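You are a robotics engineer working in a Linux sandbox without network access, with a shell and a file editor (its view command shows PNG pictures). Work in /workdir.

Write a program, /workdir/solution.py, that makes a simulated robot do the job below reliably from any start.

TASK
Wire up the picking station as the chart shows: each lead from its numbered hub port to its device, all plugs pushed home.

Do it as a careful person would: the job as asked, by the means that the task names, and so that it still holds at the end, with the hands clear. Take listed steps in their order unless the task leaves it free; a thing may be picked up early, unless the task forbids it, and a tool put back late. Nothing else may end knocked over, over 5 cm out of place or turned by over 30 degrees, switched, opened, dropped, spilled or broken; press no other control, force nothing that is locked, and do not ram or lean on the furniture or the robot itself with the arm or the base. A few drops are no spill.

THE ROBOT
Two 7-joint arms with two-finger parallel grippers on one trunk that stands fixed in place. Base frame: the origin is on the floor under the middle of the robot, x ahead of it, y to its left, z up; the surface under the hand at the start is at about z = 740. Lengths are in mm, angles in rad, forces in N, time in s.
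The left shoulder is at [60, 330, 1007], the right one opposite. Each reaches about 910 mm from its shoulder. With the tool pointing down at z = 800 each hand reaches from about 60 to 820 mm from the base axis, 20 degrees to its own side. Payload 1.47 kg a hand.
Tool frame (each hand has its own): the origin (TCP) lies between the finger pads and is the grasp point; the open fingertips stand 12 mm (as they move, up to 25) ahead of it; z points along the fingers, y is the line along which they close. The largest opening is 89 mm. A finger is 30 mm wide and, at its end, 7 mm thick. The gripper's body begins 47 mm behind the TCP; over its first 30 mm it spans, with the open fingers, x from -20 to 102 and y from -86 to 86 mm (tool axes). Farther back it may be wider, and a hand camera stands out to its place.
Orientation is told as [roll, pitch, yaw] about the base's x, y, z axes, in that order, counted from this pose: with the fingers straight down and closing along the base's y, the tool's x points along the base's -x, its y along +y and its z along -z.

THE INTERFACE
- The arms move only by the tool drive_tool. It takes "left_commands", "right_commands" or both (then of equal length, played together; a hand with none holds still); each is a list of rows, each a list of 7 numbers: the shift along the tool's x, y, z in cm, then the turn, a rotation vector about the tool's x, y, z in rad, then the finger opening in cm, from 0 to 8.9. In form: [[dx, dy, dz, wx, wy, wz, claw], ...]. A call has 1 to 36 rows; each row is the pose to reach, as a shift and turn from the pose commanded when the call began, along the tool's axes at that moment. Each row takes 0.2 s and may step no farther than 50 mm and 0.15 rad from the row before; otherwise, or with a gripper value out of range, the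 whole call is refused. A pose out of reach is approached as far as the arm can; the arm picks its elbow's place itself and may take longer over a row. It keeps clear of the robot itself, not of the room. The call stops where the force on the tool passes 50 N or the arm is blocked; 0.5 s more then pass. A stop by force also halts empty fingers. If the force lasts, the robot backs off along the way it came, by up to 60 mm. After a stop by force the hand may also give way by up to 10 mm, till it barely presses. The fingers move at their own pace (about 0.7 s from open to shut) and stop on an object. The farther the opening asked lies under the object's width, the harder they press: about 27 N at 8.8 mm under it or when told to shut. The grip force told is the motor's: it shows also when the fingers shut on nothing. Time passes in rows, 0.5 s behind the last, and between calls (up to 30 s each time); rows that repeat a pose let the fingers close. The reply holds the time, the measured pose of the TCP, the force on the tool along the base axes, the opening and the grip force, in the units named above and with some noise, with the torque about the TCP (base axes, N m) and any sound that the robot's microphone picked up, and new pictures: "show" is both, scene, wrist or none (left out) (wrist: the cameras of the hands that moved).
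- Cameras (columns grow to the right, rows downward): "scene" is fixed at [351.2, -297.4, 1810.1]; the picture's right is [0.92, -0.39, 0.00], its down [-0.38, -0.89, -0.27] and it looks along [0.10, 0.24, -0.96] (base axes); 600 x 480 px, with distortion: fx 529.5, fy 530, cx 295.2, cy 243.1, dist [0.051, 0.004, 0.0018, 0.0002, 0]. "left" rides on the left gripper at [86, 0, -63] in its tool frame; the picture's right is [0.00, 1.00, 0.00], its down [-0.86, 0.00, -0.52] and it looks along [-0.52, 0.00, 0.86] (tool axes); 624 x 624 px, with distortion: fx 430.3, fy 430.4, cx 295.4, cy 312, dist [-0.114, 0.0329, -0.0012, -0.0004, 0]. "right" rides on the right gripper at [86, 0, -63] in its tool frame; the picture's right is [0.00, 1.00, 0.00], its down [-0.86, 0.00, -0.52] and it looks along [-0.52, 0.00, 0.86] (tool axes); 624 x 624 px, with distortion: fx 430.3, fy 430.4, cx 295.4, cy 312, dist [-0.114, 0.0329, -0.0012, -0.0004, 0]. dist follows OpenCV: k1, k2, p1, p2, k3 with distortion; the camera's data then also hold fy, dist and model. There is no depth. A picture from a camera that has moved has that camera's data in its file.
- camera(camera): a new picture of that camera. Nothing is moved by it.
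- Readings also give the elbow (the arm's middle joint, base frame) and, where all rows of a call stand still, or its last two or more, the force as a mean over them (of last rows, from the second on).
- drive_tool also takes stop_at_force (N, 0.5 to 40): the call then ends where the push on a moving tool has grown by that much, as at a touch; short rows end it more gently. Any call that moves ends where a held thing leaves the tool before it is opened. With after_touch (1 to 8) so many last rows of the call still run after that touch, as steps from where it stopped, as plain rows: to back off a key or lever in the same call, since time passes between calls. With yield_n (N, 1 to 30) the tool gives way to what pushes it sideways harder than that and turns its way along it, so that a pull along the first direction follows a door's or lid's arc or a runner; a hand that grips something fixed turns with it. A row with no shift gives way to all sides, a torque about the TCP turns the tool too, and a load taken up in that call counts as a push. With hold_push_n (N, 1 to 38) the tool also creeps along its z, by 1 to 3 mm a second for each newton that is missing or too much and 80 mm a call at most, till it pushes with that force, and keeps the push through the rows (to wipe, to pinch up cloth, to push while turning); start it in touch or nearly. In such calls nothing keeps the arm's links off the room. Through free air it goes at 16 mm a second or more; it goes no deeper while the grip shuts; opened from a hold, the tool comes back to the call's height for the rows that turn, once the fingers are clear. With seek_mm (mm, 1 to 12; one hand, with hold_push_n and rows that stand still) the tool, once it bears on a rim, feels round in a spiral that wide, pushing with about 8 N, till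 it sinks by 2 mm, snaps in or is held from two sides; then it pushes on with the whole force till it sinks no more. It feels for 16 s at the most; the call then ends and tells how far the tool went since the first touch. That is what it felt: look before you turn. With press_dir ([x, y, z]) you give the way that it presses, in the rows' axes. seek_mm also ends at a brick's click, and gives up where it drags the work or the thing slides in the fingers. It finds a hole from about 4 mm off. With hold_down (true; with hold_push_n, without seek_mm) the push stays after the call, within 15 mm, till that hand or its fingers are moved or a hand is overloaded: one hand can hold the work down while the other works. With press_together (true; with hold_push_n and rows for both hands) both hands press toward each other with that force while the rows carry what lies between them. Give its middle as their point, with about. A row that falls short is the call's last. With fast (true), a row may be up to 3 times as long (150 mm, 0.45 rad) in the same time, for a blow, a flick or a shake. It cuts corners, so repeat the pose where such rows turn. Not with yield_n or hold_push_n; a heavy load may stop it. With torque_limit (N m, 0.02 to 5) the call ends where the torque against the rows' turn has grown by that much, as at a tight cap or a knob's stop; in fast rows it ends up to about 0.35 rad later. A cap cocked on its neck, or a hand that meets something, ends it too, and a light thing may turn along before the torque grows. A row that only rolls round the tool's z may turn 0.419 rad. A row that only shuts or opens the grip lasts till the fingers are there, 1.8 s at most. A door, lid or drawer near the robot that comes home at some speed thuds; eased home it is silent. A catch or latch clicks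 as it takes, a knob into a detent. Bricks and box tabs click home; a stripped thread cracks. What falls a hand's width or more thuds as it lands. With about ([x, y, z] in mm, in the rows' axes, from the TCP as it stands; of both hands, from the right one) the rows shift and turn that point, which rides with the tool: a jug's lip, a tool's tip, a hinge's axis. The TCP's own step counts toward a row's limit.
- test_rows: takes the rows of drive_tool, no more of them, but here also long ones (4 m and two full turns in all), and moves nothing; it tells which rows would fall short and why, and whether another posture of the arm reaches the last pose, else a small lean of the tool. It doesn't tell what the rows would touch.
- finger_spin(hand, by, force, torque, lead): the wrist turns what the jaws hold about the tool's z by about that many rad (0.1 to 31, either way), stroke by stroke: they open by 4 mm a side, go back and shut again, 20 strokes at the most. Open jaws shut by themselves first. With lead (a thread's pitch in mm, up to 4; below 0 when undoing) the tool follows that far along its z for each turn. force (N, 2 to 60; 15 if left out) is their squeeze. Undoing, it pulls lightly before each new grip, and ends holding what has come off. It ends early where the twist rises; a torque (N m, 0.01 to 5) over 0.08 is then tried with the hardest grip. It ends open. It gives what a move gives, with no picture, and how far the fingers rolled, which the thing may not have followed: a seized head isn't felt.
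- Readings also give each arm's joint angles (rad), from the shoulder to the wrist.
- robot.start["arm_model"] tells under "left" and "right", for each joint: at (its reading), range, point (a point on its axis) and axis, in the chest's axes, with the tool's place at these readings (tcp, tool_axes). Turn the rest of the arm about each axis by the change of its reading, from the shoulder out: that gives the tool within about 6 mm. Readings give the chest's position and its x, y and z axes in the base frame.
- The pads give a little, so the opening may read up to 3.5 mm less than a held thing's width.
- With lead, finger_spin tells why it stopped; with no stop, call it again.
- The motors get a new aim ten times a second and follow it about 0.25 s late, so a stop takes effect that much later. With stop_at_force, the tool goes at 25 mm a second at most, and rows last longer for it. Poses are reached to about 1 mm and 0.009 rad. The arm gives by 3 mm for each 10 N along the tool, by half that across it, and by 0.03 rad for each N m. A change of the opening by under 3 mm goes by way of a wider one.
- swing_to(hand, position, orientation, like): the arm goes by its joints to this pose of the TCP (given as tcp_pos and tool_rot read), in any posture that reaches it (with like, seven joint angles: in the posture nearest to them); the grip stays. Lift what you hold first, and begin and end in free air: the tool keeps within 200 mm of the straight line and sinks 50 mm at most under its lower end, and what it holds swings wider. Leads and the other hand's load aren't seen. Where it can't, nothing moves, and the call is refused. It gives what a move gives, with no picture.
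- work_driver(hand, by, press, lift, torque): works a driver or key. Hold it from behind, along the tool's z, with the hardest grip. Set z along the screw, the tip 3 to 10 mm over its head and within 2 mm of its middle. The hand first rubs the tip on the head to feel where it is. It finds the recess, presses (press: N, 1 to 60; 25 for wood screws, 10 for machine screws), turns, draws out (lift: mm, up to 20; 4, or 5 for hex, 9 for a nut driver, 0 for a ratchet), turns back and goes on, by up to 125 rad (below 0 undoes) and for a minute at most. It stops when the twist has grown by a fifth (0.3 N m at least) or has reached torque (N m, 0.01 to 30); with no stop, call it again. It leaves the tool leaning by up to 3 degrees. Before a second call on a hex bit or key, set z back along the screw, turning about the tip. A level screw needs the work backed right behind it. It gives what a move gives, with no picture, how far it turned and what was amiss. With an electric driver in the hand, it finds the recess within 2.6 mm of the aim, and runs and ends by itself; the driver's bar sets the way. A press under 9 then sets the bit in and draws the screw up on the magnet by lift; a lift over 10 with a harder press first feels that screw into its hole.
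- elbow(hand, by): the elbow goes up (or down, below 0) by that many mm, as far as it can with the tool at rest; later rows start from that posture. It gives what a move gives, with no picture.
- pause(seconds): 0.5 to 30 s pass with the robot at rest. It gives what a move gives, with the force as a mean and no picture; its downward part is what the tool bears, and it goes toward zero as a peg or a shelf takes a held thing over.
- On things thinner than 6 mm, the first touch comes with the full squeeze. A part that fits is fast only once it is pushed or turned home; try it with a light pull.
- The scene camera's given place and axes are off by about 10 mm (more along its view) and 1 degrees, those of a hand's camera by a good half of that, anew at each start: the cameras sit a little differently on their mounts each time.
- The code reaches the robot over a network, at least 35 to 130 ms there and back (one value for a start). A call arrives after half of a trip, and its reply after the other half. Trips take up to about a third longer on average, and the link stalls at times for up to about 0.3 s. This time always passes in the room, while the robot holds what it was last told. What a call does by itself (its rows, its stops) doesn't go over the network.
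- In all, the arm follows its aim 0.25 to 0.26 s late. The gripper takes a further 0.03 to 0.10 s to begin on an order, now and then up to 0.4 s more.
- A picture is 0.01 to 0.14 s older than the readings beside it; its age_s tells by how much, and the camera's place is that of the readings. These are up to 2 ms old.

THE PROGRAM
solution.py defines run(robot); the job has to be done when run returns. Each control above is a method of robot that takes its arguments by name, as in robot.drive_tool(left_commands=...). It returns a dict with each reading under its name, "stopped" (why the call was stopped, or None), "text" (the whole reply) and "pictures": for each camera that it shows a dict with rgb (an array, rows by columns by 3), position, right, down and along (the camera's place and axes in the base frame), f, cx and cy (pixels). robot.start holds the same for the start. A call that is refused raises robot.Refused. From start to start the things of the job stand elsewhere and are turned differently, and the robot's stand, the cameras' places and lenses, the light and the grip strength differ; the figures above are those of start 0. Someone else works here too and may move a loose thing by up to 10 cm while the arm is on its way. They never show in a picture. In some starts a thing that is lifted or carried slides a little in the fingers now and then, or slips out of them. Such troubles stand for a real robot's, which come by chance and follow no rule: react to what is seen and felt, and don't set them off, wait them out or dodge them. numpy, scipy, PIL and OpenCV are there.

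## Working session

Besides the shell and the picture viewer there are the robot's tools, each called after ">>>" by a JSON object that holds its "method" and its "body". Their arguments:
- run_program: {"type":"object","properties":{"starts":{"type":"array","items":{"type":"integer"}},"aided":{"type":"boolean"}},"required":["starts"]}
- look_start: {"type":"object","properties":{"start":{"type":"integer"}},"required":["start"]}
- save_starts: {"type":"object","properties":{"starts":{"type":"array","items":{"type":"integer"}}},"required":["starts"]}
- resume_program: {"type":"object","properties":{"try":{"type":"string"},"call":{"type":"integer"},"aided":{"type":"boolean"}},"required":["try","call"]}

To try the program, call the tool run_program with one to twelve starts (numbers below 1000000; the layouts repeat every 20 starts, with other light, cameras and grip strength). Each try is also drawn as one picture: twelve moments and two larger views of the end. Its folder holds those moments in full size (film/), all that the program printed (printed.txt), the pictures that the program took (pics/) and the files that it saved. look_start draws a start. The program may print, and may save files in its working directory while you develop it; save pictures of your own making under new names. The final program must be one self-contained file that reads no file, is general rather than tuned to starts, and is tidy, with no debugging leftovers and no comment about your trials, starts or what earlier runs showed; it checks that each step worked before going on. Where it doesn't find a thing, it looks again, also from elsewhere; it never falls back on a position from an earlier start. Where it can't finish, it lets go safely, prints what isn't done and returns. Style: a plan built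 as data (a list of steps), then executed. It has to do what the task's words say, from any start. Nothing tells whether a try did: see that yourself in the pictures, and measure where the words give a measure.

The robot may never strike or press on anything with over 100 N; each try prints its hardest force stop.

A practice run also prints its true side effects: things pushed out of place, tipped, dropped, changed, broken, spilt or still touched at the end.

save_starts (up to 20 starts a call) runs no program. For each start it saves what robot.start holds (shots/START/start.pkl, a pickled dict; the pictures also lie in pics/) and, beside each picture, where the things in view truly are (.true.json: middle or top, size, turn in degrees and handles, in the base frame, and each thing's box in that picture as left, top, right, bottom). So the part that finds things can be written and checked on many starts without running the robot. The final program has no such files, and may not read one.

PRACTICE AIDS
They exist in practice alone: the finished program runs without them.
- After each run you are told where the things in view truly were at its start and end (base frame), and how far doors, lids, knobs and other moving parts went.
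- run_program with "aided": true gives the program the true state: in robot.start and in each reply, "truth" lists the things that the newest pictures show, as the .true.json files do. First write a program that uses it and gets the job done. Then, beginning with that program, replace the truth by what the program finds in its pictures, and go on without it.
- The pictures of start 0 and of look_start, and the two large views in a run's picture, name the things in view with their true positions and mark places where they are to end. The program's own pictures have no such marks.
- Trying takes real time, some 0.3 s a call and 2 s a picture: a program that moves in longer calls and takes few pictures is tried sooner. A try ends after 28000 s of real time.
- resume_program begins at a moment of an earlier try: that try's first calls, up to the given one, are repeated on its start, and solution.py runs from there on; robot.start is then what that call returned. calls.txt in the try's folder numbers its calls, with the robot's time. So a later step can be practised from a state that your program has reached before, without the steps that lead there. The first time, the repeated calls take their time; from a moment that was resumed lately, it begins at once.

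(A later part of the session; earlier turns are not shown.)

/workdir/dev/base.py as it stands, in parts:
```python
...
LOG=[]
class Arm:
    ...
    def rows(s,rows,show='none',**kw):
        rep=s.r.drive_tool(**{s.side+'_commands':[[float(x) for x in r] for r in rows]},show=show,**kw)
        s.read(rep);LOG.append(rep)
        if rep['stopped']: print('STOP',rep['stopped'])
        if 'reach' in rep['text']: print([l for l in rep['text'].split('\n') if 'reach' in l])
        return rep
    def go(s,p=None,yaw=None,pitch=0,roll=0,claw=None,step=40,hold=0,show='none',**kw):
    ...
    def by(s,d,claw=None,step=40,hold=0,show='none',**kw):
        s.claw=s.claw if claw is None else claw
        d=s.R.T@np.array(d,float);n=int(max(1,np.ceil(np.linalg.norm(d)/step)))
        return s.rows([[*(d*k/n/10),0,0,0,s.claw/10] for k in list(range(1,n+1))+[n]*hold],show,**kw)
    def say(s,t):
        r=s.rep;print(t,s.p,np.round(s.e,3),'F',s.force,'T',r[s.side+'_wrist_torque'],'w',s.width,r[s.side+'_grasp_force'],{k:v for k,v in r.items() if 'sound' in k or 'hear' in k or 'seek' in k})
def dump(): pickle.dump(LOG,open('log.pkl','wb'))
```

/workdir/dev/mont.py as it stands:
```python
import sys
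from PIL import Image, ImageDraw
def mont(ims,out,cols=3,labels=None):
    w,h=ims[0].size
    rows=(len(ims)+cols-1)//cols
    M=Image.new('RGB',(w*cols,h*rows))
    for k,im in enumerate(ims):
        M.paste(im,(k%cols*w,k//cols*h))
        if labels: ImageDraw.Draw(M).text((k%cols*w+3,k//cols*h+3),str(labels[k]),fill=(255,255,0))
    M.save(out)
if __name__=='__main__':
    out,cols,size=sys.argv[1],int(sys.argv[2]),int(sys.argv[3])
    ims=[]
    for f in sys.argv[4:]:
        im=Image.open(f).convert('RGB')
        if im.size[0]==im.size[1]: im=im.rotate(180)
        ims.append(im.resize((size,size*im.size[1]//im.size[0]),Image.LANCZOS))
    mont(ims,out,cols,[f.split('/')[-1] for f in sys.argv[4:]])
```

View /workdir/v/a.png

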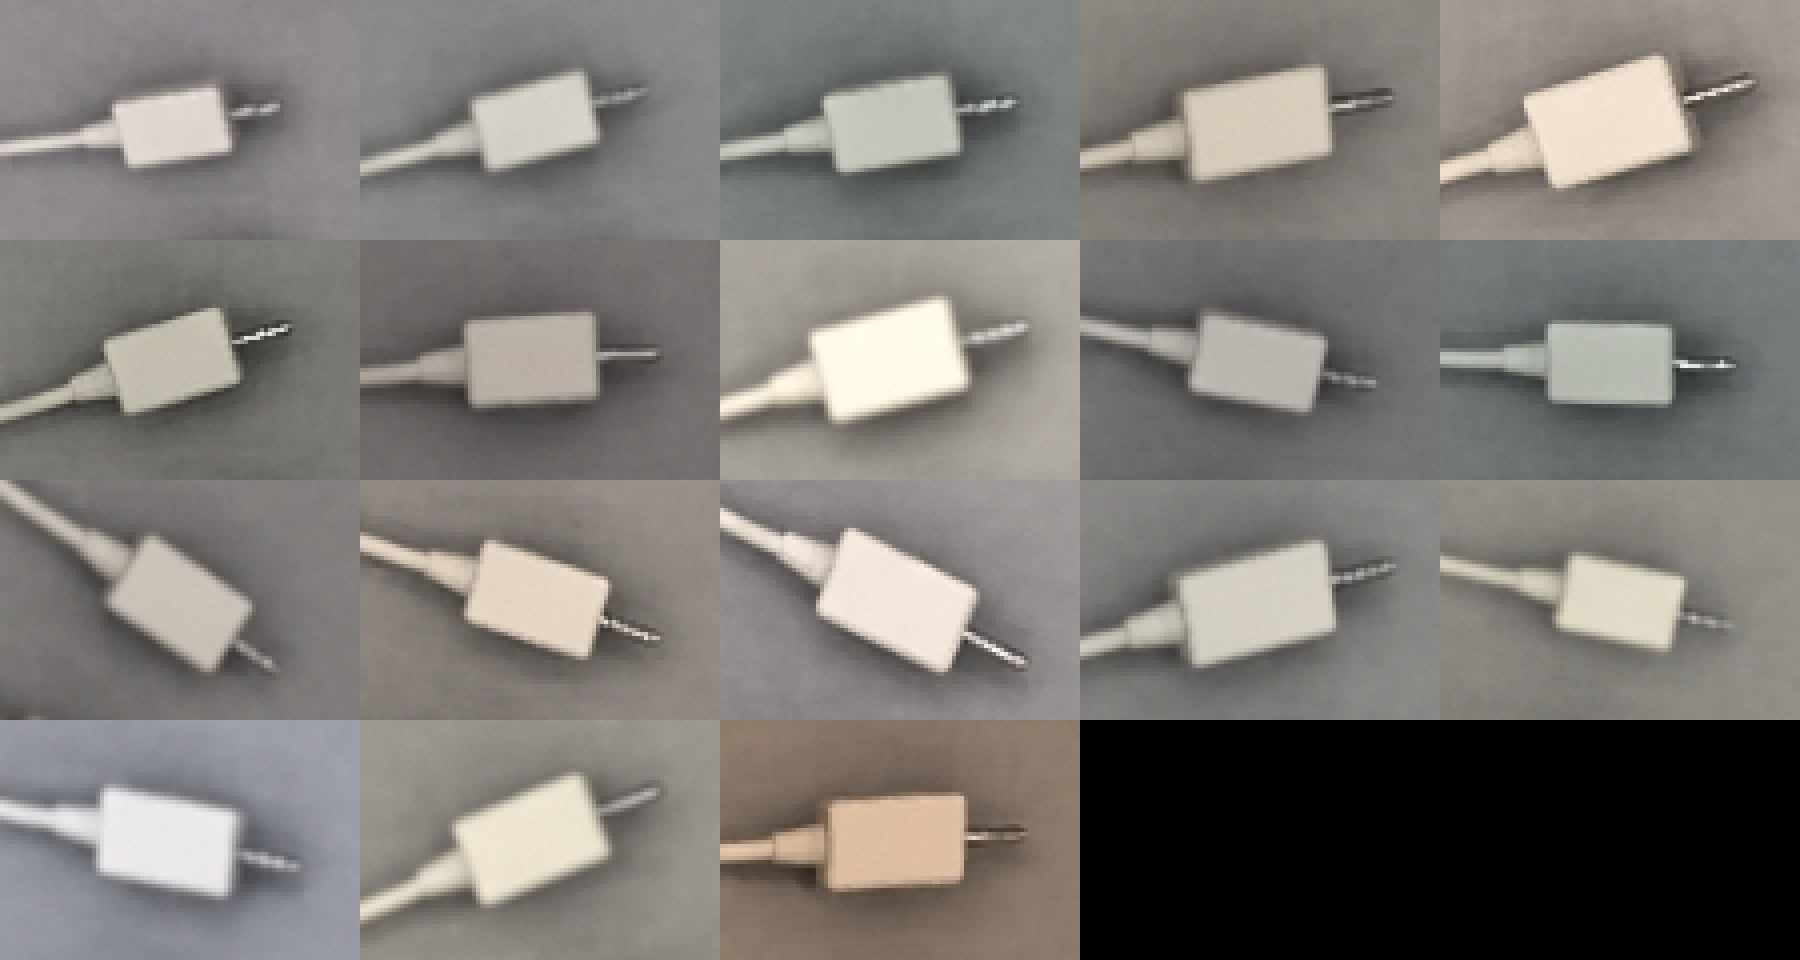

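```bash
cd /workdir; cat dev/base.py > solution.py; cat >> solution.py <<'E'
def u(a): return np.array([np.cos(a),np.sin(a)])
def run(robot):
    L=Arm(robot,'left');A=Arm(robot,'right')
    # gripper outline, seen by the other hand
    A.go([400,-150,1000],0,claw=26)
    L.go([400,200,1010],-0.0)
    print(L.go([330,130,1020],np.radians(-55),pitch=-0.7,show='wrist',hold=2)['text'])
    A.go([450,-60,960],np.radians(-55),claw=26,hold=1)
    LOG.append(robot.camera(camera='left'))
    A.go([450,-60,960],np.radians(-145),claw=26,hold=1)
    LOG.append(robot.camera(camera='left'))
    L.go([300,350,1050],0.3)
    # white plug by the boot
    h=np.radians(98);c=np.array([421,-284.])-2*u(h)
    g=c-31*u(h)
    A.go([*g,830],h-np.pi,claw=12)
    A.go([*g,790],show='wrist',hold=1)
    A.go([*g,769],hold=1);A.say('down')
    A.by([0,0,0],claw=0,show='wrist');A.say('grip')
    A.by([0,0,15],show='wrist');A.say('lift')
    A.by([20,0,0]);A.by([0,0,-15]);A.by([0,0,0],claw=12);A.by([0,0,50],show='wrist')
    # other white plug reversed, with lean, to the force sensor
    c=np.array([377,-290.])-2*u(h);g=c-5*u(h)
    A.go([*g,830],h-np.pi,claw=28)
    A.go([*g,768],hold=1);A.say('down')
    A.by([0,0,0],claw=0,show='wrist');A.say('grip');z=A.p[2]-746.5
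    A.by([0,0,60],show='wrist',hold=1)
    t=np.array([645.5-19-14-6,-344.6,785+z])
    A.go(t+[0,0,40],-np.pi,hold=1,show='wrist',step=25)
    A.go(t,-np.pi,hold=1);A.go(t,-np.pi,hold=1,show='both');A.say('pre')
    A.by([27,0,0],step=1.5,hold=2,stop_at_force=15);A.say('in')
    for k in range(12):
        r=A.by([-1.5,0,0],hold=2);A.say('out')
        if A.p[0]<t[0]+5: break
    A.by([t[0]-A.p[0],0,0]);
    # off by 2.5 mm, with the search
    A.go(t+[0,0,2.5],-np.pi,hold=1);A.say('pre')
    A.by([27,0,0],step=1.5,hold=2,stop_at_force=12);A.say('in')
    r=A.rows([[0,0,0,0,0,0,0]]*3,hold_push_n=16,seek_mm=5,press_dir=[1,0,0]);A.say('seek');print(r['text'])
    A.by([0,0,0],claw=28,show='wrist');A.say('open')
    A.by([0,0,50],show='both')
    dump()
E
```

```text
(no output)
```

>>> {"method": "run_program", "body": {"starts": [0]}}

```text
start 0: the program ran to its end; ended at 68 s after 44 calls; force stops 0; side effects: none; picture: runs/005_start0/film.png
truly, at the start (base frame, mm): blue lead middle [386.0, 320.0, 742.0]; blue plug middle [417.0, 203.0, 746.0], turned -154.0 degrees; blue plug middle [457.0, 222.0, 746.0], turned -154.0 degrees; red lead middle [604.0, 245.0, 742.0]; red plug middle [571.0, 129.0, 746.0], turned 175.0 degrees; red plug middle [614.0, 125.0, 746.0], turned 175.0 degrees; green lead middle [483.0, 78.0, 742.0]; green plug middle [397.0, -10.0, 746.0], turned 146.0 degrees; green plug middle [434.0, -34.0, 746.0], turned 146.0 degrees; orange lead middle [530.0, -129.0, 742.0]; orange plug middle [508.0, -29.0, 746.0], turned 7.0 degrees; orange plug middle [552.0, -24.0, 746.0], turned 7.0 degrees; white lead middle [416.0, -407.0, 742.0]; white plug middle [377.0, -290.0, 746.0], turned 8.0 degrees; white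 plug middle [421.0, -284.0, 746.0], turned 8.0 degrees; yellow lead middle [584.0, -311.0, 742.0]
truly, at the end (base frame, mm): blue lead middle [386.0, 320.0, 742.0]; blue plug middle [417.0, 203.0, 746.0], turned -154.0 degrees; blue plug middle [457.0, 222.0, 746.0], turned -154.0 degrees; red lead middle [604.0, 245.0, 742.0]; red plug middle [571.0, 129.0, 746.0], turned 175.0 degrees; red plug middle [614.0, 125.0, 746.0], turned 175.0 degrees; green lead middle [483.0, 78.0, 742.0]; green plug middle [397.0, -10.0, 746.0], turned 146.0 degrees; green plug middle [434.0, -34.0, 746.0], turned 146.0 degrees; orange lead middle [530.0, -129.0, 742.0]; orange plug middle [508.0, -29.0, 746.0], turned 7.0 degrees; orange plug middle [552.0, -24.0, 746.0], turned 7.0 degrees; white lead middle [513.0, -379.0, 752.0]; white plug middle [633.0, -345.0, 785.0], turned -90.0 degrees; white plug middle [443.0, -274.0, 746.0], turned 38.0 degrees; yellow lead middle [584.0, -311.0, 742.0]
3.145e+00] F [ 2.31 -0.3   0.72] T [0.02, -0.08, 0.0] w 16.9 26.8 {}
out [ 615.4 -345.3  807.2] [-2.000e-03 -1.200e-02 -3.145e+00] F [-0.22 -0.09  0.05] T [-0.01, 0.0, -0.03] w 16.9 26.8 {'heard': 'pop'}
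out [ 614.4 -344.8  806.9] [-2.000e-03 -1.200e-02 -3.145e+00] F [0.12 0.33 0.07] T [0.01, -0.01, -0.01] w 16.9 27.1 {}
out [ 613.3 -345.4  806.9] [-2.000e-03 -1.200e-02 -3.145e+00] F [-0.34 -0.3  -0.19] T [-0.04, 0.0, 0.01] w 16.9 27.2 {}
out [ 611.7 -344.9  806.9] [-2.000e-03 -1.200e-02 -3.145e+00] F [-0.29 -0.06 -0.37] T [0.03, -0.01, 0.02] w 16.9 27.5 {}
out [ 610.7 -345.6  806.6] [-2.000e-03 -1.200e-02 -3.145e+00] F [-0.27 -0.2  -0.07] T [-0.01, -0.03, 0.01] w 16.9 27.2 {}
pre [ 607.  -344.3  809.3] [ 2.000e-03 -4.000e-03 -3.145e+00] F [ 0.2 -1.7 -0.4] T [-0.01, 0.0, -0.01] w 16.9 26.7 {}
STOP stopped in row 19 (right hand): the force on the tool changed by as much as was asked; the commanded pose now lies on the row's line, as far along as the tool got
in [ 627.6 -345.2  807.6] [-2.000e-03 -1.300e-02 -3.142e+00] F [-1.2  0.  -0.3] T [-0.01, -0.02, -0.02] w 16.9 26.7 {'heard': 'snap'}
STOP stopped in row 3 (right hand): it sank and bears again, or is held from two sides; the commanded pose is now the measured one
seek [ 628.4 -345.2  808.4] [-0.014 -0.052 -3.15 ] F [-8.17 -0.14  1.39] T [-0.01, -0.05, 0.08] w 16.9 27.3 {}
time_s: 65.9
left_tcp_pos: [325.9, 150.8, 1023.9]
left_tool_rot: [0.002, -0.565, -1.447]
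left_force: [0.0, -0.6, 0.0]
left_mean force: [0.06, -0.04, -0.03]
left_wrist_torque: [-0.03, 0.04, -0.02]
left_width: 88.9
left_grasp_force: 0.1
left_joint angles: [2.117, -2.018, -0.728, 2.562, -1.133, 1.826, -3.065]
left_elbow: [235.2, 551.9, 915.8]
right_tcp_pos: [628.4, -345.2, 808.4]
right_tool_rot: [-0.014, -0.052, 3.133]
right_force: [-2.0, -0.3, -1.0]
right_mean force: [-8.17, -0.14, 1.39]
right_wrist_torque: [-0.01, -0.05, 0.08]
right_width: 16.9
right_grasp_force: 27.3
right_joint angles: [0.625, 0.733, -0.805, 1.714, 0.614, 1.025, -0.405]
right_elbow: [265.4, -231.1, 1200.0]
right joints allow a turn about the tool's z of: [3.665, -3.665]
the right tool went since the first touch: [0.7, -0.1, 0.8]
chest position: [-0.1, -0.0, 1007.0]
chest axes: [[1.0, 0.0001, 0.0], [-0.0001, 1.0, 0.0], [0.0, 0.0, 1.0]]
stopped in row 3 (right hand): it sank and bears again, or is held from two sides; the commanded pose is now the measured one
open [ 629.  -344.8  807.9] [-0.014 -0.052 -3.159] F [-0.47 -0.01  0.06] T [-0.02, -0.01, 0.02] w 28.1 0.1 {}
```

```bash
cd /workdir; cd runs/005_start0; grep -v "^left_\|^right_\|^chest\|^time" printed.txt | cut -c1-200 | head -32; cd pics;  ls *.png | tr '\n' ' '; F=($(ls *_left.png)); G=($(ls *_right.png)); python3 ../../../dev/mont.py /workdir/v/a.png 4 468 ${F[@]:1:3} ${G[@]:1:9}
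```

```text
left joints allow a turn about the tool's z of: [0.349, -6.283]
['left hand out of reach, approached as far as the arm can: row 4 (row 4: joint 2, 7 at its end (1 is at the shoulder); short by 3.0 mm and 0.052 rad)']
['left hand out of reach, approached as far as the arm can: row 1 (row 1: joint 2, 7 at its end (1 is at the shoulder); short by 6.0 mm and 0.14 rad)']
down [ 425.4 -317.   768.2] [-0.002  0.002 -1.431] F [0.8 0.1 0. ] T [-0.04, 0.02, 0.01] w 11.6 0.1 {}
grip [ 425.3 -316.8  768.2] [-0.002  0.002 -1.431] F [0.01 0.22 0.3 ] T [0.0, 0.0, -0.01] w 7.5 27.2 {}
lift [ 425.4 -316.2  782.4] [-0.002  0.002 -1.429] F [0.6 0.  0. ] T [-0.03, 0.02, -0.01] w 7.5 27.0 {}
down [ 376.7 -296.4  768.7] [-0.005  0.005 -1.434] F [-0.2 -0.1 -0.3] T [0.02, -0.03, 0.0] w 28.4 0.1 {}
grip [ 376.9 -295.9  768.6] [-0.005  0.003 -1.433] F [-0.13 -0.14  0.  ] T [0.0, 0.01, 0.01] w 17.1 27.0 {}
pre [ 607.  -345.1  807. ] [ 0.     0.    -3.145] F [-0.3 -0.1 -1. ] T [-0.04, 0.0, -0.03] w 17.1 27.3 {}
STOP stopped in row 19 (right hand): the force on the tool changed by as much as was asked; the commanded pose now lies on the row's line, as far along as the tool got
in [ 627.7 -344.9  807.5] [-1.000e-03 -1.000e-02 -3.145e+00] F [-0.9 -0.1 -0.4] T [0.03, -0.02, -0.01] w 17.1 26.9 {'heard': 'snap'}
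out [ 627.7 -344.9  807.5] [-1.000e-03 -8.000e-03 -3.145e+00] F [ 2.27 -0.48 -0.71] T [-0.05, -0.02, -0.01] w 17.1 27.3 {}
out [ 627.6 -344.9  807.4] [-2.000e-03 -7.000e-03 -3.145e+00] F [ 5.92 -0.27 -2.38] T [0.01, -0.08, 0.0] w 17.1 26.5 {}
out [ 625.9 -345.   807.3] [-1.000e-03 -5.000e-03 -3.145e+00] F [ 7.86 -0.7  -3.1 ] T [-0.04, -0.15, -0.02] w 17.1 26.9 {}
out [ 624.5 -345.   807.3] [-1.000e-03 -5.000e-03 -3.145e+00] F [ 7.88 -1.07 -3.28] T [-0.01, -0.11, -0.03] w 17.1 27.0 {}
out [ 621.4 -345.1  807.6] [-2.000e-03 -9.000e-03 -3.145e+00] F [ 4.16 -0.81 -2.07] T [0.0, -0.02, -0.01] w 17.1 27.0 {}
out [ 619.8 -344.9  807.6] [-2.000e-03 -9.000e-03 -3.145e+00] F [ 2.57 -0.58 -1.02] T [-0.01, -0.04, -0.05] w 17.1 26.8 {}
out [ 618.6 -345.   807.3] [-2.000e-03 -7.000e-03 -3.145e+00] F [ 2.31 -0.3   0.72] T [0.02, -0.08, 0.0] w 16.9 26.8 {}
out [ 615.4 -345.3  807.2] [-2.000e-03 -1.200e-02 -3.145e+00] F [-0.22 -0.09  0.05] T [-0.01, 0.0, -0.03] w 16.9 26.8 {'heard': 'pop'}
out [ 614.4 -344.8  806.9] [-2.000e-03 -1.200e-02 -3.145e+00] F [0.12 0.33 0.07] T [0.01, -0.01, -0.01] w 16.9 27.1 {}
out [ 613.3 -345.4  806.9] [-2.000e-03 -1.200e-02 -3.145e+00] F [-0.34 -0.3  -0.19] T [-0.04, 0.0, 0.01] w 16.9 27.2 {}
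out [ 611.7 -344.9  806.9] [-2.000e-03 -1.200e-02 -3.145e+00] F [-0.29 -0.06 -0.37] T [0.03, -0.01, 0.02] w 16.9 27.5 {}
out [ 610.7 -345.6  806.6] [-2.000e-03 -1.200e-02 -3.145e+00] F [-0.27 -0.2  -0.07] T [-0.01, -0.03, 0.01] w 16.9 27.2 {}
pre [ 607.  -344.3  809.3] [ 2.000e-03 -4.000e-03 -3.145e+00] F [ 0.2 -1.7 -0.4] T [-0.01, 0.0, -0.01] w 16.9 26.7 {}
STOP stopped in row 19 (right hand): the force on the tool changed by as much as was asked; the commanded pose now lies on the row's line, as far along as the tool got
in [ 627.6 -345.2  807.6] [-2.000e-03 -1.300e-02 -3.142e+00] F [-1.2  0.  -0.3] T [-0.01, -0.02, -0.02] w 16.9 26.7 {'heard': 'snap'}
STOP stopped in row 3 (right hand): it sank and bears again, or is held from two sides; the commanded pose is now the measured one
seek [ 628.4 -345.2  808.4] [-0.014 -0.052 -3.15 ] F [-8.17 -0.14  1.39] T [-0.01, -0.05, 0.08] w 16.9 27.3 {}
right joints allow a turn about the tool's z of: [3.665, -3.665]
the right tool went since the first touch: [0.7, -0.1, 0.8]
stopped in row 3 (right hand): it sank and bears again, or is held from two sides; the commanded pose is now the measured one
open [ 629.  -344.8  807.9] [-0.014 -0.052 -3.159] F [-0.47 -0.01  0.06] T [-0.02, -0.01, 0.02] w 28.1 0.1 {}
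000_left.png 000_right.png 000_scene.png 003_left.png 006_left.png 009_left.png 013_right.png 016_right.png 017_right.png 022_right.png 025_right.png 026_right.png 028_right.png 030_right.png 030_scene.png 053_right.png 054_right.png 054_scene.png 
```

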